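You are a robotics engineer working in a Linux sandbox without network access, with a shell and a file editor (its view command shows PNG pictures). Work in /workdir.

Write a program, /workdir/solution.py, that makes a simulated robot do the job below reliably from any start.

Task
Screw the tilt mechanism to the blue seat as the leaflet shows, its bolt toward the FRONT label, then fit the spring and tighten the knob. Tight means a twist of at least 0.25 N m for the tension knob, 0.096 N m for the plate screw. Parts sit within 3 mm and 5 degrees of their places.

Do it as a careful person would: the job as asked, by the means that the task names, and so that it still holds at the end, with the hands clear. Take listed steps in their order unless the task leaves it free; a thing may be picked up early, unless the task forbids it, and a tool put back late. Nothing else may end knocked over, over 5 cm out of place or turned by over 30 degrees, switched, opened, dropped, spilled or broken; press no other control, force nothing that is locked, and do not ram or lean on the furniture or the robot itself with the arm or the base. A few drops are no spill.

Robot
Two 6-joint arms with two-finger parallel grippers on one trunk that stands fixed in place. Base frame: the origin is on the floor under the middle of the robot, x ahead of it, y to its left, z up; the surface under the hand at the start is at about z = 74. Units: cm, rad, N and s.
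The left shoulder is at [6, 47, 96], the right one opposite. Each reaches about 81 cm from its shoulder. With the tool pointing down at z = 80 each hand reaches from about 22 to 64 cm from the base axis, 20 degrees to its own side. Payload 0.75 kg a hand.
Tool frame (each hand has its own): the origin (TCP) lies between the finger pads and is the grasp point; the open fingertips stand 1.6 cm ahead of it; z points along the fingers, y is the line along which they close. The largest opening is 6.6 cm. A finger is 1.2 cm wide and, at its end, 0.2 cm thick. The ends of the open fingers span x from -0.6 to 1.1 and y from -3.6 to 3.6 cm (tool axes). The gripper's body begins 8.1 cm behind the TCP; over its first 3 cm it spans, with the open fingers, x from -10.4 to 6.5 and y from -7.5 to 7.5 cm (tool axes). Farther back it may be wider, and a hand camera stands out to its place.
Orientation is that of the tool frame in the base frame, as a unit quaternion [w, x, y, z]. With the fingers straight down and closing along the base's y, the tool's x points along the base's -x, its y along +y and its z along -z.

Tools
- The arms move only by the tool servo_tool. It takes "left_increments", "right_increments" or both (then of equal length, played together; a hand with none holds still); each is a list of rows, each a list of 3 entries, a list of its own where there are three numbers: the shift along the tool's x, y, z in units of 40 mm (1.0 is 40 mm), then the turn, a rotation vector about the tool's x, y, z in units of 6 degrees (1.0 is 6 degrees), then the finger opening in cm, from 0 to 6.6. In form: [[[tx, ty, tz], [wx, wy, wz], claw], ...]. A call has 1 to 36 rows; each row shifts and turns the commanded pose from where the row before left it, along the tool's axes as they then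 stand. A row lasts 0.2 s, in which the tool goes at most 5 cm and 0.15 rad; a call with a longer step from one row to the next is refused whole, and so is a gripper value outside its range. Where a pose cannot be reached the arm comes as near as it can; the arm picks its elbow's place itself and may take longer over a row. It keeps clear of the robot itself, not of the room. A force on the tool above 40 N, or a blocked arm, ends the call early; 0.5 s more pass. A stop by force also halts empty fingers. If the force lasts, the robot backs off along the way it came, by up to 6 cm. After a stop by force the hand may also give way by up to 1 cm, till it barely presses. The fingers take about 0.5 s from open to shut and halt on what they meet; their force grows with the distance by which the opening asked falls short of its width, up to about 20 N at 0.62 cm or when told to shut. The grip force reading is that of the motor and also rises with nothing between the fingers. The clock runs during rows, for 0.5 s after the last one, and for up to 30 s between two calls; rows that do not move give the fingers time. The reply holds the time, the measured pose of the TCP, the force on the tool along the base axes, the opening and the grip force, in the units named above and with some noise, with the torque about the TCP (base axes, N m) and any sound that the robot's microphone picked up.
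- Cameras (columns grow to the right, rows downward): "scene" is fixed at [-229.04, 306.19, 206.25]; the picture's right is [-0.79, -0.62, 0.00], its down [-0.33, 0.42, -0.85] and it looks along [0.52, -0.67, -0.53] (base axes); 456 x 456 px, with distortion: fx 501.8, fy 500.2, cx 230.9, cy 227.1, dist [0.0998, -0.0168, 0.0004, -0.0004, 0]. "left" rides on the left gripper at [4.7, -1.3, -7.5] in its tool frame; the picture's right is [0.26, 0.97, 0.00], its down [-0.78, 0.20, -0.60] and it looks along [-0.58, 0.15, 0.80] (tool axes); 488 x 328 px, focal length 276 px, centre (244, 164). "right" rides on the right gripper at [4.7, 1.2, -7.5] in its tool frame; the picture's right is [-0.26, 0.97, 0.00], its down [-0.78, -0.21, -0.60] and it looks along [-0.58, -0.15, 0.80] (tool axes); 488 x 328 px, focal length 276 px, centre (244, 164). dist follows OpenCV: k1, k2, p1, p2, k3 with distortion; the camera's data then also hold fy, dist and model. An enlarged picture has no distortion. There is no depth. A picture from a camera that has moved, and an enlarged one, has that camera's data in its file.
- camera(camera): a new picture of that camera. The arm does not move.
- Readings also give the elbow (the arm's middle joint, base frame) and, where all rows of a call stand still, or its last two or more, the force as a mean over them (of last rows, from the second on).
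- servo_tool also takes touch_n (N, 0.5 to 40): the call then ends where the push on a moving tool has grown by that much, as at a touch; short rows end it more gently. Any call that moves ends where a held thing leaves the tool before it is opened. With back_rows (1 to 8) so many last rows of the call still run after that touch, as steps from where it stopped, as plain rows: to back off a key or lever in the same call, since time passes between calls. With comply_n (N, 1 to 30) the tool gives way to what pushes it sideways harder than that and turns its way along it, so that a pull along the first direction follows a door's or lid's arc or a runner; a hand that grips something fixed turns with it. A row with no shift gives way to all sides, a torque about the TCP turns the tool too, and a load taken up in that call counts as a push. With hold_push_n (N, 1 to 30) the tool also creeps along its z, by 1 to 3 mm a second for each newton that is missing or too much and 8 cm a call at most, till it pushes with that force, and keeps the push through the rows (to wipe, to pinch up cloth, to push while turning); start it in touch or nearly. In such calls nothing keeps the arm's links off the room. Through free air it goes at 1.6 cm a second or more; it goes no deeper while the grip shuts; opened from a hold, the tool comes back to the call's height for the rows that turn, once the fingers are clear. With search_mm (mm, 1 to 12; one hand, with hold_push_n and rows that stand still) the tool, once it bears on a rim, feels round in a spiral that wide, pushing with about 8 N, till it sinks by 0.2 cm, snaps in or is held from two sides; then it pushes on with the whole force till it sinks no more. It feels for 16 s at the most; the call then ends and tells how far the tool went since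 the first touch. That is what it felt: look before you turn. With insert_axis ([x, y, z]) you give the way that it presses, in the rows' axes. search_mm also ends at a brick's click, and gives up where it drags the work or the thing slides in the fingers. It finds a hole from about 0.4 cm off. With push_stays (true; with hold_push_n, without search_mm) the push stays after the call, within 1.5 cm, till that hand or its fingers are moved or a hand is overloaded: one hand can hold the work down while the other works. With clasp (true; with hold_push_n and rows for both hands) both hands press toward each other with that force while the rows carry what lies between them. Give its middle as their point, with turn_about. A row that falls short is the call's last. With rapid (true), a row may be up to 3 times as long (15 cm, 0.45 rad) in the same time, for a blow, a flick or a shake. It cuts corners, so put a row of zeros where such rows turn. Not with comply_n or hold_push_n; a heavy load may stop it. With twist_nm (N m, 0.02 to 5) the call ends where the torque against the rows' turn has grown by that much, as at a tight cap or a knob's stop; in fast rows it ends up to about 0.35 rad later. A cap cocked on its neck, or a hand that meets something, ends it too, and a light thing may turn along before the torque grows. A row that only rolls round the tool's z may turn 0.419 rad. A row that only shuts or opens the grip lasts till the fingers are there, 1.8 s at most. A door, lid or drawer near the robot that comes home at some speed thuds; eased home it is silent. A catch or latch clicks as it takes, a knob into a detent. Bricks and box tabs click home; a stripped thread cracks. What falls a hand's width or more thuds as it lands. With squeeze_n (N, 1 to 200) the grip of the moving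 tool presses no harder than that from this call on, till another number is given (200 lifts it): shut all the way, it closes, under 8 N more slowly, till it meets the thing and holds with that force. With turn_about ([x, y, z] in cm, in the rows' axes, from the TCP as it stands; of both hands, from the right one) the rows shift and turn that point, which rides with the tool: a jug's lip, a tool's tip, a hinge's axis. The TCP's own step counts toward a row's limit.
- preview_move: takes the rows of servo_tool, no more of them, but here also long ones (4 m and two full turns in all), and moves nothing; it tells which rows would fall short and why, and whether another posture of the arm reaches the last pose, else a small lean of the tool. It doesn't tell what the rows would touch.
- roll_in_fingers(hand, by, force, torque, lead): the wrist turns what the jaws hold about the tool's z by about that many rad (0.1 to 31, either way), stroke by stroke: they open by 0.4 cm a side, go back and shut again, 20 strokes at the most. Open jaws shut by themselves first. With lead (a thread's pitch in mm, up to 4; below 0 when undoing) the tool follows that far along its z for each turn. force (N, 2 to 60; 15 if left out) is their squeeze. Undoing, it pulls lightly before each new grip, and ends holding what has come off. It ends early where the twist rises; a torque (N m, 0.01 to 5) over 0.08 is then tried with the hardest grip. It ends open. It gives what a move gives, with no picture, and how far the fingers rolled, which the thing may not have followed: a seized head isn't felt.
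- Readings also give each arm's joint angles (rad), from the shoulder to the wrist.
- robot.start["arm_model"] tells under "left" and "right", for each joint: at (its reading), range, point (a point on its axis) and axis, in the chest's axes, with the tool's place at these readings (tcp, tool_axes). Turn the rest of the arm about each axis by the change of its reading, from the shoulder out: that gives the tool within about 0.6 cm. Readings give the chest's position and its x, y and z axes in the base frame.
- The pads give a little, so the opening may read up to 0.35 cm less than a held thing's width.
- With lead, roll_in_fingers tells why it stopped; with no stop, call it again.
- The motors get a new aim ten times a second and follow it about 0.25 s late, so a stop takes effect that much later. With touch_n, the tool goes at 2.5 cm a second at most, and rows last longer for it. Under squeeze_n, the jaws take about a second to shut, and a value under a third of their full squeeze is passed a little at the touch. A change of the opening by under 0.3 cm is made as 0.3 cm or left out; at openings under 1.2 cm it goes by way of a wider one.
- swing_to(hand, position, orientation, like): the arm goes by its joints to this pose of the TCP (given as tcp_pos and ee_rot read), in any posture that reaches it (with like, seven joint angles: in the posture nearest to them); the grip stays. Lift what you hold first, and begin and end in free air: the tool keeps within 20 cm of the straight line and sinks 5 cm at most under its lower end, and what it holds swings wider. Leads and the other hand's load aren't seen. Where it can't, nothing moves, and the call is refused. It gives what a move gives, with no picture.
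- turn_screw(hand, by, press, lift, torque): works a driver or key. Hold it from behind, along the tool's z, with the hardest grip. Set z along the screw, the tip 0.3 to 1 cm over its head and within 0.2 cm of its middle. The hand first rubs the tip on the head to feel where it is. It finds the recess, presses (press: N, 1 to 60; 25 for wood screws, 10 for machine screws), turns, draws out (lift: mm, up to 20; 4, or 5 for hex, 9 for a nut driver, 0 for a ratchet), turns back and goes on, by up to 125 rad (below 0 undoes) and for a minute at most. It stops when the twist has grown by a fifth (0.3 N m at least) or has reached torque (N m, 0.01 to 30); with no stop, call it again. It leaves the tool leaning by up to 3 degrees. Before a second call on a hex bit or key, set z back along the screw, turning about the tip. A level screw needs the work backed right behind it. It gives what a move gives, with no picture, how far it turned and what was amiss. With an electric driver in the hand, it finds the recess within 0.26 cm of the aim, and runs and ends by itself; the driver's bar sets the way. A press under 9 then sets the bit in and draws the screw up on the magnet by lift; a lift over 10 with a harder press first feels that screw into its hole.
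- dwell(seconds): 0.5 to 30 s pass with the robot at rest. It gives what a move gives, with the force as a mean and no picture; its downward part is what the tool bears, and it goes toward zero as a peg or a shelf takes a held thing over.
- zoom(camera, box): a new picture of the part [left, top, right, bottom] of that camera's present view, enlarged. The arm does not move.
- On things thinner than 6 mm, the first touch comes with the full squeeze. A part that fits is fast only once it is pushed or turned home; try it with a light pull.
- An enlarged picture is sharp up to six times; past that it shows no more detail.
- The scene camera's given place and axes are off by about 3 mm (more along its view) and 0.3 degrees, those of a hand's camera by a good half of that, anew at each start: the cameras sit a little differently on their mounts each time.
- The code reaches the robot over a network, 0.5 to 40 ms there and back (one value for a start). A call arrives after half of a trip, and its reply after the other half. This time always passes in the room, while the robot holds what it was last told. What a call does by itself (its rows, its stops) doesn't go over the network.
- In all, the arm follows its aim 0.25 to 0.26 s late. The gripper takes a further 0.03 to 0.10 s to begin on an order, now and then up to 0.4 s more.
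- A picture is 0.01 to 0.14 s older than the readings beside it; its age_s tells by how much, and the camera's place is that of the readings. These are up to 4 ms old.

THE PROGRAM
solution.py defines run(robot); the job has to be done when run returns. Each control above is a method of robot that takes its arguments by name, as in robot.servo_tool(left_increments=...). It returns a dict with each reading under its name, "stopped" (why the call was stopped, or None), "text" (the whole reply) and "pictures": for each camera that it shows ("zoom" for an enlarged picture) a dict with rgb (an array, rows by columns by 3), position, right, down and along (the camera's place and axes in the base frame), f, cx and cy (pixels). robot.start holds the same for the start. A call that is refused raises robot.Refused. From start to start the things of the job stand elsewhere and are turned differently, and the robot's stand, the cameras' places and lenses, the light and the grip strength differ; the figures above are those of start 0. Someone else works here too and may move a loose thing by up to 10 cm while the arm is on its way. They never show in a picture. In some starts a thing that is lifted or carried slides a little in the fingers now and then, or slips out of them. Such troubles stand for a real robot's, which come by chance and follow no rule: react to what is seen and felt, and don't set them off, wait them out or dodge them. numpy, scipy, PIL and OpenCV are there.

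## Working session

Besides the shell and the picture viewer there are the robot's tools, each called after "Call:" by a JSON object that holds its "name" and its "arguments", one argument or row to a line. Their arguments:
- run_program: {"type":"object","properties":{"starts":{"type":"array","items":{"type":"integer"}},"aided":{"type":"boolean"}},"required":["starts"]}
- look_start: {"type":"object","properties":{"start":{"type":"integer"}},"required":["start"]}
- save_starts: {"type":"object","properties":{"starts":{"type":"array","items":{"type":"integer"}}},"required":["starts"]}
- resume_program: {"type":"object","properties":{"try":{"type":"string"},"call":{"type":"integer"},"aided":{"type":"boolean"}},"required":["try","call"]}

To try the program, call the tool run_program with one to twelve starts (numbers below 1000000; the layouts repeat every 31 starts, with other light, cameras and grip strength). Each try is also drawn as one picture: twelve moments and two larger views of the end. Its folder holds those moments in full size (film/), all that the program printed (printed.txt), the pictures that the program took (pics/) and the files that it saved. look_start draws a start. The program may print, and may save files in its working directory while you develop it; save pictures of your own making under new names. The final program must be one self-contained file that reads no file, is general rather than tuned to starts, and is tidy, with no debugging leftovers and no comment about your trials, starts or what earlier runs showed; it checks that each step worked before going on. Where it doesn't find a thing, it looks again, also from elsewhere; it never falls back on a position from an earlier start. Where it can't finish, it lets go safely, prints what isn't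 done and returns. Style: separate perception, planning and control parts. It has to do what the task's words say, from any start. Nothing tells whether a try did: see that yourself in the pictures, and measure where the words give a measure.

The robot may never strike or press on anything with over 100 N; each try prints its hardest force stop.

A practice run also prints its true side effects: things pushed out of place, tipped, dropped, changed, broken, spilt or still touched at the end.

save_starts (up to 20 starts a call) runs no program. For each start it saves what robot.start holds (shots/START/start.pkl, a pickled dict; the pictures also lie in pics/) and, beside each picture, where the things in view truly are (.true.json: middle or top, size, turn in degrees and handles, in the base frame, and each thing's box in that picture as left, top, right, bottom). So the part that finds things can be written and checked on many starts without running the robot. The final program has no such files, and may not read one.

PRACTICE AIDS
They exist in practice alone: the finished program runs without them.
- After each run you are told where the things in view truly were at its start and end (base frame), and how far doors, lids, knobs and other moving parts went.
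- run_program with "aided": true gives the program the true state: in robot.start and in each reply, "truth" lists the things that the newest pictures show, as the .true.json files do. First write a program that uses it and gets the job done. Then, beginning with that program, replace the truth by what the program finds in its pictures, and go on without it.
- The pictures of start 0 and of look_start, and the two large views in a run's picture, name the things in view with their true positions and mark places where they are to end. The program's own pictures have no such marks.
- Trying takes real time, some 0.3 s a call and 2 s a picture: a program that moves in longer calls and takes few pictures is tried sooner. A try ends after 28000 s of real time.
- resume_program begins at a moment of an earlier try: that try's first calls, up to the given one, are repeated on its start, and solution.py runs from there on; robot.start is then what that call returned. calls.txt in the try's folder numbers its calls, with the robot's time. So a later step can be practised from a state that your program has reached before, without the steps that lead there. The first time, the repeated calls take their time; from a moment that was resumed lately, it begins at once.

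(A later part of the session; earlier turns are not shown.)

```bash
cd /workdir && cat src/30_perception.py
```

```text
# ---- finding the things

def locate(views, kind, centre, half, yaw=None, needed=0.6):
    """Looks for an upright thing of a kind within half of a centre, and near a yaw if that is given."""
    if kind.PERIOD == 0:
        yaws = [0.0]
    else:
        turn = 1.5 * kind.STEP / max(np.linalg.norm(o.points[:, :2], axis=1).max() for o in kind.EDGES)
        yaws = np.arange(0, kind.PERIOD, turn) if yaw is None else yaw + np.arange(-3, 4) * turn
    fits = [fit_outlines(views, kind.EDGES, pose, 2 * kind.STEP, "xyt" if kind.PERIOD else "xy", needed)
            for score, pose in search(views, kind.EDGES, centre, half, kind.STEP, yaws, 2, needed) if score > kind.SCORE]
    pose, share = max(fits, key=lambda fit: fit[1], default=(None, 0.0))
    return pose if share > kind.SHARE else None


def stands_at(view, kind, pose):
    """Whether a picture from any side shows a round thing at a place."""
    score = search([view], kind.EDGES, pose.p, 0.4, kind.STEP, needed=0.25)[0][0]
    dbg('      stands %.2f' % score)
    return score > 0.6 * kind.SCORE


def find_hole(view, centre, half):
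    """The middle of a hole in the plate, on the seat's level; None if none shows."""
    top, foot = (Outline.circle([0, 0, z], Mechanism.HOLE, count=90, glossy=True) for z in (Mechanism.PLATE, 0.0))
    far_side = foot.outward @ (view.pose.p - centre) < -0.3 * norm((view.pose.p - centre)[:2])
    score, pose = search([view], [top, foot.part(far_side)], centre, half, 0.015)[0]
    return pose.p if score > 0.36 else None


def find_nut_below(view, hole, half):
    """The middle of the insert that shows through a hole of the plate; None if none shows."""
    step, sight = 0.012, view.pose.p - hole
    plan, parallax = Plan(view, hole, half + 0.32, step), sight[:2] / sight[2]
    cells = np.arange(len(plan.seen)) - len(plan.seen) // 2
    spots = np.dstack(np.meshgrid(cells, cells)) * step
    for height in (0.0, Mechanism.PLATE):
        plan.seen &= np.linalg.norm(spots + height * parallax, axis=-1) < Mechanism.HOLE - 0.015
    spokes = Outline.circle([0, 0, 0], 1.0, count=150).outward[:, :2]
    rim, floor = Seat.BORE * spokes, Seat.BORE * spokes + Seat.BORE_DEPTH * parallax
    shown = np.linalg.norm(floor, axis=1) < Seat.BORE - 0.03
    places = np.round(np.vstack([rim, floor[shown]]) / step).astype(int) + 26
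    score = 0
    for image, values in zip([*plan.slopes(brightness), plan.seen], [*-np.vstack([spokes, spokes[shown]]).T, -0.45]):
        kernel = np.zeros((53, 53), np.float32)
        np.add.at(kernel, (places[:, 1], places[:, 0]), values)
        score = score + cv2.filter2D(image.astype(np.float32), -1, kernel, borderType=cv2.BORDER_CONSTANT)
    return hole + np.r_[spots[score > 0.93 * score.max()].mean(0), 0] if score.max() > 14 else None


def find_hole_and_nut(view, centre, half):
    """A hole of the plate and the insert below it (nan if that is hidden); None if no hole shows."""
    hole = find_hole(view, centre, half)
    nut = None if hole is None else find_nut_below(view, hole, 0.6)
    return None if hole is None else (hole, np.full(3, np.nan) if nut is None else nut)


def find_head(view, outlines, centre, half, least):
    """The middle of an upright screw's head, on the level of centre; None if none shows with the least score."""
    score, pose = search([view], outlines, centre, half, 0.02)[0]
    dbg('      head %.2f' % score, pose.p - centre)
    return pose.p if score > least else None


def find_head_level(views, spot):
    """The level of a screw head's top at or above a spot, by pictures from several sides; None if none shows."""
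    score, pose = max((search(views, Screw.ON_PLATE, spot + z * UP, 0.5, 0.03)[0] for z in np.arange(-0.2, 1.0, 0.1)),
                      key=lambda fit: fit[0])
    dbg('      level %.2f' % score, pose.p - spot)
    return pose.p[2] if score > 0.55 else None


def find_bolt(view, centre, half):
    """The middle of the bolt's end; None if it does not show."""
    score, pose = search([view], Mechanism.BOLT_END, centre, half, 0.02)[0]
    dbg('      bolt %.2f' % score, pose.p - centre)
    return pose.p if score > 0.45 else None


def find_spring_on_bolt(views, spot):
    """The foot of the spring if it stands round the bolt at a spot, else None."""
    score, pose = search(views, Spring.RING, spot, 0.9, 0.06)[0] if views else (0.0, None)
    dbg('      ring %.2f' % score)
    return pose.p if score > 0.55 else None


def find_knob_on_bolt(views, spot):
    """The foot of the knob if it sits on the bolt near a spot, else None."""
    if len(views) < 2:
        return None
    guesses = [Pose(spot), search(views, Knob.EDGES, spot, 1.5, Knob.STEP, needed=0.3)[0][1]]
    pose, share = max((fit_outlines(views, Knob.EDGES, guess, 0.6, "xyz", 0.3) for guess in guesses), key=lambda fit: fit[1])
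    dbg('      knob %.2f' % share, pose and pose.p - spot)
    return pose.p if share > 0.25 and norm((pose.p - spot)[:2]) < 2.2 else None


def find_mouth(view, centre, half):
    """The middle of the driver's empty hole in the tool block; None if it does not show."""
    score, pose = search([view], ToolBlock.MOUTH, centre, half, 0.03)[0]
    dbg('      mouth %.2f' % score, pose.p - centre)
    return pose.p if score > 0.6 else None


def find_held_driver(view, pose):
    """The pose of the driver in the camera's own hand, by its body; None if it is not there."""
    view.gap += 4   # the fingers pass behind the outline
    tool = view.arm.tool(view.q)
    flat = tool.inverse() @ pose
    side = flat.R[:, np.abs(flat.R[1]).argmax()]
    flat = Pose(R=turn_between(side * np.sign(side[1]), [0, 1, 0])) @ flat
    for slid in (0, 9, -9, 18, -18):
        pose = tool @ Pose(R=rot_y(deg(slid))) @ flat.shifted([0, -flat.p[1], 0])
        for reach, free in ((1.5, "xzb"), (0.4, "xyzb"), (0.15, "xyzbt")):
            pose, share = fit_outlines([view], Driver.body(pose.inverse()(view.pose.p)), pose, reach, free, 0.3, tool)
        dbg('      body %.2f' % share)
        if share > 0.45:
            return pose
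    return None


def find_bit(view, pose):
    """The held driver's pose, sharpened by an enlarged picture of its bit."""
    eye = view.pose.p
    parts = [part.at(pose, eye) for part in Driver.bit(pose.inverse()(eye))]
    sights = np.vstack([part.points for part in parts]) - eye
    level = (eye - pose.p + sights * (pose.p[2] - eye[2]) / sights[:, 2:]) * [1, 1, 0]
    outline = Outline(level, np.vstack([part.outward for part in parts]), faint, glossy=True)
    score, found = search([view], [outline], pose.p, 0.2, 0.015)[0]
    dbg('      bit %.2f' % score, pose.inverse()(found.p))
    return Pose(found.p, pose.R) if score > 0.45 else pose


def spot_fallen(view, kind, centre, half):
    """Where, near a point of the ground, a picture shows something like a fallen thing: (score, pose) pairs."""
    return [found for tilt in kind.TILTS[:2] for found in search_shape(
        [view], kind.LOOK, deg(tilt), centre, half, kind.SIZE / 25,
        np.radians(np.arange(0, 360 if tilt else 1, 24)), 3) if found[0] > 0.35]


def fit_fallen(views, kind, centres):
    """The best (score, pose) for a fallen thing near one of some points of the ground, by several pictures."""
    def best(tilt, centre, half, step, yaws):
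        score, pose = search_shape(views, kind.LOOK, deg(tilt), centre, half, step, yaws)[0]
        return score, pose, tilt, np.r_[pose(resting(kind.PROFILE, deg(tilt)).inverse().p)[:2], centre[2]]

    rough = [best(tilt, centre, 0.7 * kind.SIZE, kind.SIZE / 35, np.radians(np.arange(0, 360 if tilt % 180 else 1, 15)))
             for tilt in kind.TILTS for centre in centres]
    dbg('      fallen', ['%d/%.1f:%.2f' % (f[2], f[3][2], f[0]) for f in rough])
    _, pose, tilt, centre = max(rough, key=lambda fit: fit[0])
    yaws = pose.yaw + np.radians(np.arange(-12, 13, 2)) if tilt % 180 else [0.0]
    return best(tilt, centre, 0.1 * kind.SIZE, kind.SIZE / 70, yaws)[:2]


def orient_driver(views, pose):
    """Of the poses in which the driver's body looks alike, the one whose way bar shows green and red; else None."""
    middle = middle_of(Driver)
    options = [pose @ Pose(middle, rot_x(flip)) @ Pose(-middle, rot_z(deg(turn)))
               for flip in (0.0, math.pi) for turn in range(0, 360, 90)]
    ends, scores = np.array([option(Driver.BAR) for option in options]), np.zeros(len(options))
    for view in views:
        colours = cv2.GaussianBlur(green_or_red(view.rgb), (0, 0), 0.8 / view.grain(pose(middle)))
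        scores += cv2.remap(colours, np.float32(view.project(ends)), None, cv2.INTER_LINEAR) @ [1, -1]
    dbg('      orient', scores)
    return options[scores.argmax()] if scores.max() > 0.04 else None


def find_nuts(view, centre, half):
    """The seat's threaded inserts that show in a view, as points on the seat's level."""
    found = []
    for score, pose in search([view], Seat.NUT, centre, half, 0.1, count=6):
        if score > 0.55 and view.shows(Outline.circle(pose.p, 1.0).points, 3, 0.3).all():
            pose, share = fit_outlines([view], Seat.NUT[:2], pose, 0.25)
            if share > 0.55:
                found.append(pose.p)
    return np.array(found).reshape(-1, 3)


def fit_level(model, found):
    """The level pose that brings model points nearest to found points."""
    a, b = model - model.mean(0), found - found.mean(0)
    R = rot_z(math.atan2((a[:, 0] * b[:, 1] - a[:, 1] * b[:, 0]).sum(), (a[:, :2] * b[:, :2]).sum()))
    return Pose(found.mean(0) - R @ model.mean(0), R)


def fit_some(model, found, slack):
    """The level pose that brings four or three model points within slack of found ones; None if there is none."""
    known = np.flatnonzero(np.isfinite(found).all(1))
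    for count in (4, 3):
        fits = [(fit_level(model[some], found[some]), some) for some in map(list, itertools.combinations(known, count))]
        miss, pose = min(((np.abs(pose(model[some]) - found[some]).max(), pose) for pose, some in fits),
                         key=lambda fit: fit[0], default=(math.inf, None))
        if miss < slack:
            return pose
    return None


def apart(one, other):
    """How far the four holes lie from each other, at worst, in two poses."""
    return np.linalg.norm(one(Seat.HOLES) - other(Seat.HOLES), axis=1).max()


def seat_from_nuts(found):
    """The seat's pose but for a half turn, from three or four inserts; None if they form no such pattern."""
    for count in (4, 3):
        for chosen in itertools.permutations(found, count):
            for model in (Seat.HOLES[:count], Seat.HOLES[-count:]):
                pose = fit_level(model, np.array(chosen))
                if np.linalg.norm(pose(model) - chosen, axis=1).max() < 1.6:
                    return pose
    return None


def label_side(views, seat):
    """+1 if the yellow FRONT label lies toward the pose's x, -1 if it lies opposite, 0 if that is unclear."""
    shares = []
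    for side in (1, -1):
        spots = seat(Seat.LABEL * [side, 1, 1])
        values = np.concatenate([warmth(view.sample(spots))[view.shows(spots, 2, 0.3)] for view in views])
        shares.append((values > 0.7).mean() if len(values) > 30 else None)
    front, back = shares
    if front is None or back is None or abs(front - back) < 0.3:
        return 0
    return 1 if front > back else -1


class Calibration:
    """Fits both arms' errors and the seat's place to sightings of the seat's inserts."""

    def __init__(self, arms):
        self.arms = arms
        self.sightings = []

    def add(self, view, seat, found):
        """Notes the found inserts that lie near their expected places; gives their number."""
        gaps = np.linalg.norm(seat(Seat.HOLES)[:, None] - found, axis=2)
        pairs = [(k, row.argmin()) for k, row in enumerate(gaps) if len(row) and row.min() < 5]
        if pairs:
            holes, picks = np.array(pairs).T
            self.sightings.append((view, holes, view.project(found[picks])))
        return len(pairs)

    def solve(self, seat):
        """Gives the seat's pose and each view's miss in pixels."""
        size = len(Arm.SPREAD)

        def misses(values):
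            for i, arm in enumerate(self.arms):
                arm.calibrate(values[3 + i * size:3 + (i + 1) * size] * Arm.SPREAD)
            holes = seat.nudged(np.array([values[0], values[1], 0, 0, 0, values[2] / 20]))(Seat.HOLES)
            return [view.project(holes[which]) - pixels for view, which, pixels in self.sightings]

        def residuals(values):
            return np.concatenate([miss.ravel() / 0.25 for miss in misses(values)] + [values[:3] / 10, values[3:] / 1.5])

        begin = np.concatenate([np.zeros(3)] + [arm.values / Arm.SPREAD for arm in self.arms])
        values = least_squares(residuals, begin, loss="soft_l1", f_scale=3, max_nfev=30, ftol=1e-5).x
        errors = np.array([np.abs(miss).max() for miss in misses(values)])
        return seat.nudged(np.array([values[0], values[1], 0, 0, 0, values[2] / 20])), errors

    @staticmethod
    def telling(arm, postures, points, count):
        """Of many postures, the few whose pictures of the points tell most about the arm's errors."""
        values, slopes = arm.values, []
        views = [View(arm, q, 6.6) for q in postures]
        shown = [points[view.shows(points, 20, 0.8)] for view in views]
        for change in np.vstack([np.zeros(len(values)), np.diag(0.1 * Arm.SPREAD)]):
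            arm.calibrate(values + change)
            slopes.append([view.project(part).ravel() for view, part in zip(views, shown)])
        arm.calibrate(values)
        gains = [np.array(pixels[1:]) - pixels[0] for pixels in zip(*slopes)]
        gains = [J @ J.T / (0.1 * 0.25) ** 2 for J in gains]
        known, chosen = np.eye(len(values)), []
        for _ in range(min(count, len(gains))):
            chosen.append(max((i for i in range(len(gains)) if i not in chosen),
                              key=lambda i: np.linalg.slogdet(known + gains[i])[1]))
            known = known + gains[chosen[-1]]
        return [postures[i] for i in chosen]
```

```bash
cd /workdir && cat src/40_planning.py
```

```text
# ======================================================================================
# Planning
# ======================================================================================

class Box:
    """An obstacle: the span from low to high in some frame, with its upright edges rounded by a radius."""

    def __init__(self, low, high, frame=Pose(), corner=0.0):
        self.centre = frame(np.add(low, high) / 2)
        self.R = frame.R
        self.half = np.subtract(high, low) / 2
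        self.corner = corner

    def raised(self, height):
        """The same box with its top higher."""
        return Box(-self.half, self.half + height * UP, Pose(self.centre, self.R), self.corner)

    def distance(self, points):
        d = np.abs((points - self.centre) @ self.R) - self.half
        if self.corner:
            d = np.stack([np.linalg.norm(np.maximum(d[..., :2] + self.corner, 0), axis=-1) - self.corner, d[..., 2]], -1)
        return np.linalg.norm(np.maximum(d, 0), axis=-1) + np.minimum(d.max(-1), 0)

    def blocks(self, eye, points):
        """Which lines of sight from the eye to the points pass through the box."""
        a = (eye - self.centre) @ self.R
        d = (np.atleast_2d(points) - eye) @ self.R + 1e-9
        t0, t1 = (-self.half - a) / d, (self.half - a) / d
        return np.maximum(np.minimum(t0, t1).max(-1), 0) < np.minimum(np.maximum(t0, t1).min(-1), 0.97)


class Body:
    """Spheres (x, y, z, radius) that cover an arm, its gripper and what that holds."""

    FINGERTIP = [(0.0, 0.1, 1.0, 0.7), (0.1, 0.3, -0.5, 1.1)]
    FINGER = [(0.2, 0.7, -2.5, 1.7), (-1.3, 1.2, -5.0, 1.7), (1.9, 1.2, -5.0, 1.7)]
    PALM = ([(x, y, -8.4, 1.8) for x in (-1.1, 1.1) for y in (-6.3, -3.2, 0.0, 3.2, 6.3)]
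            + [(-1.2, 0, -11.5, 3.7), (-6.0, 0, -12.0, 2.9), (-9.3, 0, -11.4, 3.2), (-1.0, 0, -15.5, 3.5)])
    ALONG = np.linspace(0.0, 1.0, 8)[:, None]
    STRENGTH = 1025.0

    def __init__(self, arm):
        self.arm = arm
        self.opening = 6.6
        self.load = np.zeros((0, 4))
        self.weight = 0.0

    def moment(self, postures):
        """For each posture, the load on the shoulder (N cm)."""
        elbow, wrist, R = self.arm.links(postures)
        out = np.linalg.norm((wrist - self.arm.shoulder)[:, :2], axis=1, keepdims=True)
        out = (wrist - self.arm.shoulder) * [1, 1, 0] / out
        elbow, wrist, tool = ((v * out).sum(1) for v in (elbow - self.arm.shoulder, wrist - self.arm.shoulder, R[:, :, 2]))
        return 8.2 * elbow + 10.1 * wrist + 66 * tool + 1.12 * self.weight * (wrist + self.arm.hand * tool)

    def overloaded(self, postures):
        """For each posture, whether the shoulder can only hold or sink there."""
        return self.moment(postures) > self.STRENGTH

    def hand_spheres(self, tips, load):
        fingers = [(x, side * (y + self.opening / 2), z, r) for side in (-1, 1)
                   for x, y, z, r in self.FINGER + (self.FINGERTIP if tips else [])]
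        camera = [(3.3, 1.2 * self.arm.side, -8.6, 1.0), (5.3, 1.2 * self.arm.side, -8.0, 1.4)]
        return np.vstack([fingers, self.PALM, camera] + ([self.load] if tips and load else []))

    def spheres(self, postures, tips=True, load=True):
        """Centres (posture, sphere, xyz) and radii: eight on the forearm, eight on the upper arm, then the hand."""
        elbow, wrist, R = self.arm.links(postures)
        hand = self.hand_spheres(tips, load)
        centres = np.concatenate([
            wrist[:, None] + self.ALONG * (elbow - wrist)[:, None],
            elbow[:, None] + 0.7 * self.ALONG * (self.arm.shoulder - elbow)[:, None],
            wrist[:, None] + (hand[:, :3] + [0, 0, self.arm.hand]) @ R.transpose(0, 2, 1)], axis=1)
        return centres, np.r_[[3.4] * 8, [4.5] * 8, hand[:, 3]]


Grip = namedtuple("Grip", "cost pose before opening style")


class Planner:
    """Finds postures and paths for one arm among the obstacles and the other arm."""

    MARGIN = 2.0
    LEVER = np.array([50.0, 55.0, 45.0, 16.0, 24.0, 13.0])
    STYLES = [(lean, 0) for lean in (0, 15, 27, 38, 43, 48, 52, 56)] + [(lean, 180) for lean in (15, 27, 34, 41, 48)]
    AZIMUTHS = (0, 10, -10, 25, -25, 45, -45, 70, -70, 100, -100, 135, -135, 180)
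    TRUNK = Box([-30, -60, 0], [12, 60, 99]), Box([-30, -40, 0], [15.2, 40, 95]), Box([-30, -18, 0], [12, 18, 190])

    def __init__(self, body, obstacles):
        """obstacles maps names to lists of boxes."""
        self.body = body
        self.arm = body.arm
        self.obstacles = obstacles
        self.other = None
        self.shunned = np.zeros((0, 6))
        self.random = np.random.default_rng(0)

    def boxes(self, ignore):
        return [box for name, boxes in self.obstacles.items() if name not in ignore for box in boxes]

    def clearance(self, postures, ignore=(), tips=True):
        """For each posture, the least distance to anything that it should not touch."""
        centres, radii = self.body.spheres(postures, tips)
        hand, sizes = centres[:, 16:], radii[16:]
        gaps = [box.distance(centres) - radii for box in self.boxes(ignore)]
        gaps += [box.distance(hand) - sizes for box in self.TRUNK]
        gaps.append(self.gaps(hand, sizes, centres[:, 3:16], radii[3:16]) + 1.5)
        if "other arm" not in ignore:
            gaps.append(self.gaps(centres, radii, *self.other.body.spheres(self.other.q)) - 0.5)
        return np.min([gap.min(1) for gap in gaps], axis=0)

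    @staticmethod
    def gaps(a, ra, b, rb):
        square = (a * a).sum(-1)[..., None] + (b * b).sum(-1)[:, None] - 2 * a @ b.transpose(0, 2, 1)
        return (np.sqrt(np.maximum(square, 0)) - rb).min(-1) - ra

    def strain(self, q):
        """How awkward a posture is: stretched, near a joint's end, with the wrist nearly straight, or shunned."""
        room = np.minimum(q - Arm.LOW, Arm.HIGH - q)
        return (np.sum(np.maximum(0.3 - room, 0)) * 6 + max(0.35 - abs(q[4]), 0) * 8
                + max(0.65 - q[2], 0) * 5 + max(q[2] - 2.3, 0) * 2 + np.sum(self.distance(self.shunned, q) < 12))

    def shun(self, q):
        """Notes a posture in which something went wrong, so that later plans prefer others."""
        self.shunned = np.vstack([self.shunned, q])

    def distance(self, a, b):
        return np.linalg.norm((a - b) * self.LEVER, axis=-1)

    def line(self, start, goal, step=2.0):
        """Postures along a straight line from a posture to a pose; None if a part is out of reach."""
        begin = self.arm.tool(start)
        count = max(1, math.ceil(max(norm(goal.p - begin.p), 20 * norm(log_rot(goal.R @ begin.R.T))) / step))
        path = [start]
        for i in range(1, count + 1):
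            q = self.arm.solve(begin.toward(goal, i / count), path[-1], 0.02)
            if q is None or np.abs(q - path[-1]).max() > 0.7:
                return None
            path.append(q)
        return path

    def vantages(self, target, distance, slant, count, ignore=(), margin=3.0):
        """Random free postures whose camera looks at a target from a range of distances and of angles to the vertical."""
        found = []
        for _ in range(60 * count):
            turns = self.random.uniform([-math.pi, slant[0], -math.pi], [math.pi, slant[1], math.pi])
            R = leaning(*turns)
            sight = R @ unit(np.r_[self.random.normal(size=2) * [0.1, 0.15] + [0, -0.1], 1.0])
            camera = Pose(target - sight * self.random.uniform(*distance), R)
            found += [q for q in self.arm.postures(camera @ self.arm.mount.inverse(), 0.1) if abs(q[4]) > 0.15]
            if len(found) >= 3 * count:
                break
        found = np.array(found).reshape(-1, 6)
        return list(found[self.clearance(found, ignore) > margin]) if len(found) else []

    def in_sight(self, q, points, ignore=(), border=12):
        """Which points the camera would show at a posture, with nothing in the way."""
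        view = View(self.arm, q, self.body.opening, spheres=self.other.cover())
        seen, eye = view.shows(points, border, 0.5), view.pose.p
        for box in self.boxes(ignore):
            seen &= ~box.blocks(eye, points)
        return seen

    def in_order(self, start, postures):
        """The postures, each time going on to the nearest."""
        left, ordered = list(postures), [start]
        while left:
            ordered.append(left.pop(int(self.distance(np.array(left), ordered[-1]).argmin())))
        return ordered[1:]

    def leg(self, a, b, steady):
        """Close-set postures from a to b: a straight joint move, or one that keeps the hand's tilt."""
        count = 2 + int(self.distance(a, b) / 2.0)
        return self.arm.between(a, b, count + 1) if steady else np.linspace(a, b, count)

    def route(self, start, goal, steady=False, ignore=(), rounds=500):
        """The corners of a free path between two postures, or None."""
        ends = np.array([start, goal])
        at_ends = self.clearance(ends, ignore)
        bearable = max(Body.STRENGTH, self.body.moment(ends).max() + 20)

        def free(a, b, sense=1):
            """How far one gets from a toward b (with sense -1: in coming from there); None if nowhere."""
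            steps = self.leg(a, b, steady)
            if steps is None:
                return None
            near_ends = (at_ends - 0.3 + 0.12 * self.distance(steps[:, None], ends)).min(1)
            good = self.clearance(steps, ignore) >= np.minimum(self.MARGIN, near_ends)
            lifting = sense * np.diff(steps[:, 1]) < -0.001
            good[1:] &= self.body.moment(steps[1:]) < np.where(lifting, Body.STRENGTH, bearable)
            return b if good.all() else steps[good.argmin() - 2] if good.argmin() > 3 else None

        if steady and start[4] * goal[4] < 0:
            return None
        path = self._arch(start, goal, free) or self._grow(start, goal, free, steady, rounds)
        return path and self._shorten(path, free, steady)

    def _arch(self, start, goal, free):
        """The direct path, or the lowest that goes up, across and down; None if these are blocked."""
        if free(start, goal) is goal:
            return [start, goal]
        ends = [self.arm.tool(q) for q in (start, goal)]
        for top in max(end.p[2] for end in ends) + np.array([0.1, 1.5, 3, 5, 8, 12]):
            corners = [self.arm.solve(end.shifted((top - end.p[2]) * UP), q) for end, q in zip(ends, (start, goal))]
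            path = [start, *corners, goal]
            if all(q is not None for q in corners) and all(free(a, b) is b for a, b in zip(path, path[1:])):
                return path
        return None

    def _sample(self, anchor, steady):
        """A random posture round another one, likelier above it and nearer to the robot."""
        if not steady and self.body.overloaded(anchor)[0] and self.random.random() < 0.7:
            change = self.random.normal([0, 0, 0.08, 0, 0, 0], [0.1, 0, 0.2, 0.7, 0.7, 0.7])
            return np.clip(anchor + change, Arm.LOW + 0.05, Arm.HIGH - 0.05)
        pose = self.arm.tool(anchor)
        while True:
            wide = self.random.random()
            turn = rot_z(self.random.normal() * 1.5 * wide)
            if not steady:
                turn = turn @ exp_rot(self.random.normal(size=3) * 0.6 * wide)
            shift = (self.random.normal(size=3) * [16, 22, 9] + [-4, 0, 10]) * wide + 2 * UP
            found = [q for q in self.arm.postures(Pose(pose.p + shift, turn @ pose.R))
                     if not steady or q[4] * anchor[4] > 0]
            if found:
                return found[self.random.integers(len(found))]

    def _grow(self, start, goal, free, steady, rounds):
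        """Grows a tree from each end until they meet."""
        trees = [[(start, None)], [(goal, None)]]

        def reach(tree, target):
            index = int(self.distance(np.array([q for q, _ in tree]), target).argmin())
            reached = free(tree[index][0], target, 1 if tree is trees[0] else -1)
            if reached is not None:
                tree.append((reached, index))
            return reached

        for turn in range(rounds):
            one, other = trees[turn % 2], trees[1 - turn % 2]
            anchors = trees[self.random.integers(2)]
            reached = reach(one, self._sample(anchors[int(len(anchors) * self.random.random() ** 2)][0], steady))
            if reached is not None and reach(other, reached) is reached:
                halves = []
                for tree in trees:
                    halves.append([tree[-1]])
                    while halves[-1][-1][1] is not None:
                        halves[-1].append(tree[halves[-1][-1][1]])
                return [q for q, _ in halves[0][::-1] + halves[1][1:]]
        return None

    def _shorten(self, path, free, steady):
        def without_detours(path):
            kept = [0]
            while kept[-1] < len(path) - 1:
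                kept.append(next(j for j in range(len(path) - 1, kept[-1], -1)
                                 if j == kept[-1] + 1 or free(path[kept[-1]], path[j]) is path[j]))
            return [path[i] for i in kept]

        path = without_detours(path)
        for _ in range(14 * (len(path) - 2)):
            i = self.random.integers(1, len(path) - 1)
            side = self.leg(path[i], path[i + self.random.choice([-1, 1])], steady)
            across = self.leg(path[i - 1], path[i + 1], steady)
            if across is not None:
                side = self.leg(path[i], across[self.random.integers(len(across))], steady)
            moved = None if side is None else side[len(side) // 3]
            if moved is not None and free(path[i - 1], moved) is moved and free(moved, path[i + 1]) is path[i + 1]:
                path[i] = moved
        return without_detours(path)

    def grips(self, kind, place, back, head_on=False, styles=STYLES, ignore=()):
        """The ways to grip a round thing at a place, each leaned from its axis and rolled in one of the styles."""
        azimuths = self.arm.bearing(place.p) - place.yaw + np.radians(self.AZIMUTHS) if place.R[2, 2] > 0.99 else [0.0]
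        return [grip._replace(style=style) for style, azimuth in itertools.product(styles, azimuths) for grip in self.reaches(
            kind, place, kind.grasp(place, place.R @ leaning(azimuth, *np.radians(style))), kind.OPENING, back, head_on, ignore)]

    def reaches(self, kind, place, pose, opening, back, head_on, ignore=()):
        """The grips that bring the open fingers to a pose round a thing, or as low as the ground under it lets them.

        The hand comes from back cm above, or, head on, from that far back along its fingers.
        """
        ignore = (*ignore, kind.NAME, "other arm")
        ground = min(place([0, 0, z])[2] - radius * norm(place.R[2, :2]) for z, radius in kind.PROFILE)
        tips = np.array([(x, side * (opening / 2 + 0.2), 1.6) for x in (-0.6, 0.6) for side in (-1, 1)])
        pose = pose.shifted(max(0.0, ground + 0.04 - pose(tips)[:, 2].min()) * UP)
        if pose.R[2, 2] > -0.5 or (place.R[2, 2] < 0.99 and any(box.distance(pose(tips)).min() < -0.3 for box in self.boxes(ignore))):
            return []
        kept, self.body.opening = self.body.opening, opening
        stands = self.stands(pose, pose.R[:, 2] if head_on else -UP, back, ignore)
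        self.body.opening = kept
        lean = math.acos(min(1.0, -pose.R[2, 2]))
        return [Grip(strain + (lean / deg(45)) ** 2 + 0.1 * np.abs(q[3:]).sum(), pose, before, opening, None)
                for strain, q, before in stands]

    def pair(self, takes, puts):
        """Of grips for taking and for putting, the best two of one style; None if there are no such."""
        def cost(take, put):
            flipped = take.before[4] * put.before[4] < 0
            return take.cost + put.cost + self.distance(take.before, put.before) / 150 + 2 * flipped

        return min(((take, put) for take in takes for put in puts if take.style == put.style),
                   key=lambda pair: cost(*pair), default=None)

    def stroke(self, point, ignore=()):
        """Postures 5 degrees apart for the longest clockwise turn of the tool about the vertical through a point."""
        best, bearing = (0.0, []), self.arm.bearing(point)
        for lean in (0, 20, 30, 40, 48, 55, 62):
            run = []
            for azimuth in range(160, -161, -5):
                pose = Pose(point, leaning(bearing + deg(azimuth), deg(lean)))
                found = [q for q in self.arm.postures(pose, 0.08) if q[4] > 0.15 and q[2] > 0.5
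                         and self.clearance([q], ignore)[0] > 1.2 and self.line(q, pose.shifted(5.5 * UP))]
                run = run + found if run and found and np.abs(found[0] - run[-1]).max() < 0.5 else found
                best = max(best, (len(run) * (1 - lean / 250), run), key=lambda option: option[0])
        return best[1]

    def stands(self, pose, way, back, ignore=(), margin=0.5):
        """The postures for a pose that the hand can come up to along a way: (strain, posture, posture back cm before)."""
        found = []
        for q in self.arm.postures(pose, 0.04):
            path = self.line(q, pose.shifted(-back * np.asarray(way))) if q[2] > 0.42 and abs(q[4]) > 0.12 else None
            if path is not None and path[-1][2] > 0.3 and self.clearance(path, ignore, tips=False).min() > margin:
                found.append((max(self.strain(path[0]), self.strain(path[-1])), q, path[-1]))
        return sorted(found, key=lambda stand: stand[0])
```

```bash
cd /workdir && cat src/50_control.py
```

```text
# ======================================================================================
# Control
# ======================================================================================

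class Dropped(Failure):
    """What a hand held has left it."""


class Bumped(Failure):
    """A move was ended by something in its way."""


class Tight(Failure):
    """A turn was ended by the twist against it."""


class NoPath(Failure):
    """No free way leads to a posture."""


class Link:
    """The connection to the robot; keeps the newest readings."""

    def __init__(self, robot):
        self.robot = robot
        self.reading = robot.start
        self.at_rest = True
        self.clicks = 0

    def call(self, tool, **arguments):
        reply = getattr(self.robot, tool)(**arguments)
        self.clicks += "heard: click" in reply["text"]
        if "left_tcp_pos" in reply:
            self.reading = reply
            self.at_rest = tool == "dwell"
        return reply


class Hand:
    """Moves one arm, making up for the sag and the friction of its soft joints."""

    OPEN = 6.6
    STIFFNESS = np.array([70.0, 270.0, 200.0, 55.0, 150.0, 30.0]) * 100   # N cm per rad
    SAG = np.array([0.0, 3.1, 2.5, 11.0, 7.0, 0.0]) / 1000                # rad per N m of the arm's weight
    FRICTION = np.array([2.8, 2.3, 2.0, 2.5, 3.3, 2.8]) / 1000            # rad by which a moving joint trails
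    GRIND = np.array([0.0, 1.7, 1.8, 8.0, 1.5, 0.0]) / 1000               # more of that per N m that it bears

    def __init__(self, link, name, obstacles):
        self.link = link
        self.name = name
        self.arm = Arm(name, link.robot.start)
        self.body = Body(self.arm)
        self.planner = Planner(self.body, obstacles)
        self.opening = self.OPEN
        self.bias = np.zeros(6)
        self._joints = None, None
        self.lag = np.zeros(6)
        self.pivot = None
        self.command = self.origin = self.q

    # ---- readings

    @property
    def q(self):
        if self._joints[0] is not self.link.reading:
            self._joints = self.link.reading, self.arm.joints_of(self.link.reading)
        return self._joints[1]

    @property
    def pose(self):
        return self.arm.tool(self.q)

    @property
    def gap(self):
        return self.link.reading[self.name + "_finger_gap"]

    def cover(self):
        """Centres and radii of spheres that cover the arm and its gripper."""
        centres, radii = self.body.spheres(self.q, load=False)
        return centres[0], radii

    def rest(self, seconds=0.5):
        """Stands still; gives the mean force on the tool."""
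        reply = self._check(self.link.call("dwell", seconds=seconds))
        return np.array(reply.get(self.name + "_mean force", reply[self.name + "_force"]))

    # ---- single calls

    def _check(self, reply):
        if reply["stopped"]:
            self.command = self.q
            kind = Dropped if "left the tool" in reply["stopped"] else Tight if "torque grew" in reply["stopped"] else Bumped
            raise kind(f"{self.name} hand: {reply['stopped']}")
        return reply

    def aim(self, command, splits=3):
        """Sends the joints straight to a command."""
        pose = self.arm.chain(command)[0]
        try:
            reply = self.link.call("swing_to", hand=self.name, position=pose.p.tolist(),
                                   orientation=np.roll(Rotation.from_matrix(pose.R).as_quat(), 1).tolist(),
                                   like=np.insert(command, 2, 0.0).tolist())
        except self.link.robot.Refused:
            if not splits or self.planner.distance(command, self.command) < 4:
                return self.lead([self.command, command])
            self.aim((self.command + command) / 2, splits - 1)
            return self.aim(command, splits - 1)
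        self.command = np.array(command)
        return self._check(reply)

    def play(self, rows, **options):
        for i in range(0, len(rows), 36):
            reply = self._check(self.link.call("servo_tool", **{self.name + "_increments": rows[i:i + 36]}, **options))
        return reply

    def grip(self, opening, rows=3, **options):
        """Opens or shuts the fingers; gives the gap."""
        self.opening = opening
        self.play([[[0, 0, 0], [0, 0, 0], opening]] * rows, **options)
        self.body.opening = self.gap
        return self.gap

    def picture(self, around=None, span=None):
        """A picture of this hand's camera; with a point and a span (cm), enlarged to show that much round it."""
        if not self.link.at_rest:
            self.rest()
        view = View(self.arm, self.q, self.gap)
        zoom = 1.0 if around is None else min(6.0, SIZE[1] * view.grain(around) / span)
        if zoom < 1.2:
            reply = self.link.call("camera", camera=self.name)
        else:
            corner = np.clip(view.project(around) - SIZE / zoom / 2, 0, SIZE - SIZE / zoom)
            reply = self.link.call("zoom", camera=self.name, box=[*corner.tolist(), *(corner + SIZE / zoom).tolist()])
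        return View(self.arm, self.q, self.gap, next(iter(reply["pictures"].values())), self.planner.other.cover())

    # ---- moves

    def offset(self, q, sense, point=(0.0, 0.0, 0.0), push=(0.0, 0.0, 0.0)):
        """By how much to overshoot a posture when the joints move in a sense and a point of the tool pushes."""
        own = self.arm.weight(q)
        extra = (self.arm.jacobian(q)[2] * self.body.weight + self.arm.jacobian(q, point)[:3].T @ push)
        friction = self.FRICTION + self.GRIND * np.abs(own - extra / 100)
        return self.bias - self.SAG * own + extra / self.STIFFNESS + sense * friction

    def move(self, q):
        """A straight joint move."""
        self.origin = self.q
        self.aim(q + self.offset(q, np.clip((q - self.q) / 0.003, -1, 1)))

    def lead(self, commands, pace=0.12, **options):
        """Sends the joints smoothly through close-set commands, the first being the present one; pace is a row's turn."""
        poses, rows = [self.arm.chain(q)[0] for q in commands], []
        for i, (a, b) in enumerate(zip(poses, poses[1:])):
            ease = 2 if i in (0, len(poses) - 2) else 1
            parts = ease * math.ceil(max(norm(b.p - a.p) / 3, norm(log_rot(a.R.T @ b.R)) / pace, 0.1))
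            for k in range(parts):
                step = a.toward(b, k / parts).inverse() @ a.toward(b, (k + 1) / parts)
                rows.append([(step.p / 4).tolist(), (log_rot(step.R) / deg(6)).tolist(), self.opening])
        self.command = commands[-1]
        self.play(rows, **options)

    def follow(self, path, pace=0.12, **options):
        """Goes smoothly through close-set postures, the first being the present one."""
        self.lead([self.command] + [b + self.offset(b, np.clip((b - a) / 0.002, -1, 1)) for a, b in zip(path, path[1:])],
                  pace, **options)

    def route(self, goal, ignore):
        """A free path to a posture, and whether it keeps the hand's tilt: a loaded hand does if it can, or if the load is heavy."""
        steady, heavy = len(self.body.load) > 0, self.body.weight > 5
        path = self.planner.route(self.q, goal, steady, ignore, 500 if heavy or not steady else 120)
        if path is None and steady and not heavy:
            steady, path = False, self.planner.route(self.q, goal, False, ignore)
        if path is None:
            raise NoPath(f"no free path for the {self.name} hand")
        dbg('travel', steady, [self.arm.tool(q).p.round() for q in path]) if len(self.body.load) else 0
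        return path, steady

    def swing(self, path):
        """Goes along a path by straight joint moves; tells if the shoulder kept up."""
        for a, b in zip(path, path[1:]):
            parts = math.ceil(max(self.planner.distance(a, b) / 45, np.abs(b - a).max() / 1.6, 0.1))
            for q in np.linspace(a, b, parts + 1)[1:]:
                self.move(q)
                if self.q[1] > q[1] + 0.06:
                    dbg('SHOULDER', self.q, q, self.body.moment(self.q))
                    self.relax()
                    return False
        return True

    def travel(self, goal, ignore=()):
        """Goes to a posture by a planned path."""
        self.bias *= 0.5
        for _ in range(4):
            path, steady = self.route(goal, ignore)
            if steady:
                for a, b in zip(path, path[1:]):
                    self.follow(self.planner.leg(a, b, steady))
            if steady or self.swing(path):
                return
        raise NoPath(f"the {self.name} shoulder does not lift its load")

    def visit(self, goal):
        """Tries to travel to a posture that is not essential; after a bump the arm goes back. Tells if it got there."""
        try:
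            self.travel(goal)
        except NoPath:
            return False
        except Bumped:
            self.move(self.origin)
            return False
        return True

    def posture(self, pose, swivel=False):
        """The posture for a pose close by. An overloaded shoulder stays if the held thing may turn about a pivot instead."""
        if self.pivot is not None and self.body.overloaded(self.q)[0] and pose.p[2] > self.pose.p[2] - 2:
            return self.arm.without_shoulder(self.q, pose, self.pivot, swivel)
        q = self.arm.solve(pose, self.q, 0.0)
        if q is None or np.abs(q - self.q).max() > 1.0:
            raise Failure(f"the {self.name} hand cannot reach {pose.p.round(1)} from where it is")
        return q

    def rate(self, goal, way):
        """How the joints turn for each cm that the tool comes along a way up to a pose."""
        return (self.posture(goal) - self.posture(goal.shifted(-0.1 * way))) / 0.1

    def slide(self, goal, step=1.5):
        """Goes to a pose along a straight line."""
        path = self.planner.line(self.q, goal, step)
        if path is None:
            raise Failure(f"the {self.name} hand cannot reach {goal.p.round(1)} in a straight line")
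        self.follow(path)

    def approach(self, goal, point=(0.0, 0.0, 0.0), way=-UP, within=0.04, tries=8):
        """Comes up to a pose along a way, again and again, until a point of the tool lands true."""
        rate = self.rate(goal, way)
        sense = np.where(rate < 0, -1.0, 1.0)
        for attempt in range(tries):
            q = self.posture(goal)
            back = q - sense * np.clip(np.abs(rate), 0.012, 0.1)
            self.aim(back + self.offset(back, -sense))
            self.aim(q + self.offset(q, sense))
            self.bias += (q - self.q) / (attempt + 1.2)
            miss = self.pose(point) - goal(point)
            aside = norm(miss - way * (miss @ way))
            if aside < within * (1 + 0.1 * attempt) and abs(miss @ way) < 0.15:
                break
        self.lag = self.command - q
        return aside

    def advance(self, goal, point=(0.0, 0.0, 0.0), press=0.0):
        """Goes on after an approach, with the joints trailing as they did there. A point of the tool may press down (N)."""
        q = self.posture(goal)
        self.aim(q + self.lag - press * self.arm.jacobian(q, point)[2] / self.STIFFNESS)
        return (self.pose(point) - goal(point))[2]

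    def step(self, goal, way=-UP):
        """A short move along a way."""
        q = self.posture(goal)
        self.aim(q + self.offset(q, np.clip(self.rate(goal, way) / 0.002, -1, 1)))

    def rise(self, *heights, way=UP):
        """Goes straight up, or along another way, to these distances from where it is, step by step."""
        begin = self.pose
        for height in heights:
            self.step(begin.shifted(height * way), way)

    def shove(self, point, way, distance, back):
        """Pushes what a point of the tool meets close by over a distance, then backs off. Gives how far that went.

        The arm is a soft spring: it is wound up in steps no longer than what is left to go, so nothing overshoots.
        """
        begin, J = self.pose, self.arm.jacobian(self.q, point)
        give = way @ J[:3] @ (J[:3].T @ way / self.STIFFNESS)
        sense = np.clip(np.linalg.solve(J, np.r_[way, 0, 0, 0]) / 0.002, -1, 1)
        wound = gone = moved = 0.0
        touch = None
        while moved < distance - 0.03 and wound / give < 15 and (touch is not None or gone < 2.2):
            step = float(np.clip(0.7 * (distance - moved), 0.07, 0.6)) if wound / give > 2 else min(0.25, 2 * give)
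            q = self.posture(begin.shifted((gone + step) * way))
            self.aim(q + self.offset(q, sense, point, wound / give * way))
            went = (self.pose(point) - begin(point)) @ way - gone
            gone, wound = gone + went, wound + step - went
            touch = None if wound < max(0.7 * give, 0.14) else gone if touch is None else touch
            moved = 0.0 if touch is None or wound / give < 2 else gone - touch - 0.04
            dbg('      shove F %.1f step %.2f went %.3f moved %.2f' % (wound / give, step, went, moved), (self.pose(point) - begin(point) - gone * way).round(2))
        self.step(begin.shifted(gone * way), -way)
        self.step(begin.shifted((gone - back) * way), -way)
        return moved

    def relax(self):
        """Stops pushing on whatever the hand touches."""
        self.aim(self.q + self.offset(self.q, np.zeros(6)))

    def hold(self, spheres, frame, weight=0.0, pivots=False):
        """Notes that the hand now holds a thing that lies at a frame, and if it may turn about that frame's vertical."""
        self.pivot = self.pose.inverse()(frame.p) if pivots else None
        spheres = np.array(spheres, float)
        self.body.load = np.c_[(self.pose.inverse() @ frame)(spheres[:, :3]), spheres[:, 3]]
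        self.body.weight = weight

    def pick_up(self, kind, place, grip):
        """Grips a round thing and lifts it a little. Gives its pose in the tool's frame, or None if it is missed."""
        way, point = unit(grip.pose.p - self.arm.tool(grip.before).p), grip.pose.inverse()(place.p)
        self.grip(grip.opening)
        self.travel(grip.before)
        if kind.NEAR < 1:
            self.approach(grip.pose.shifted(-kind.NEAR * way), point, way)
            self.advance(grip.pose)
        else:
            self.approach(grip.pose.shifted(-kind.NEAR * way), way=way, within=0.08, tries=3)
            self.slide(grip.pose, 0.8)
        gap, out = self.grip(0.0), UP if place.R[2, 2] > 0.99 else -way
        dbg('gap', gap, self.pose(point) - place.p, grip.style, grip.pose.R[:, 2])
        if not (kind.WIDTHS[0] < gap < kind.WIDTHS[1] if grip.style else gap > 0.5 * kind.WIDTHS[0]):
            self.planner.shun(self.q)
            return self.let_go(kind, out)
        seen, meant = (pose.inverse()(place.p) for pose in (self.pose, grip.pose))
        held = Pose([seen[0], meant[1], seen[2]], grip.pose.R.T @ place.R)
        self.hold(kind.SPHERES, self.pose @ held)
        self.planner.obstacles.pop(kind.NAME, None)
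        self.rise(0.4, 0.9, 1.5, 3.5, way=out)
        return held

    def let_go(self, kind, way=UP):
        """Opens the fingers and goes up, clear of the thing."""
        if kind.NEAR < 1:
            self.release(max(kind.OPENING, self.gap + 0.6))
            self.rise(0.4, 0.9, 1.5, 3.5, way=way)
        else:
            self.relax()
            self.release(kind.OPENING)
            self.slide(self.pose.shifted(6.5 * way))

    def withdraw(self):
        """Opens the fingers wide and goes back along them."""
        self.release(self.OPEN)
        self.slide(self.pose.shifted(-6 * self.pose.R[:, 2]))

    def release(self, opening):
        self.body.load, self.body.weight, self.pivot = np.zeros((0, 4)), 0.0, None
        self.grip(opening)
```

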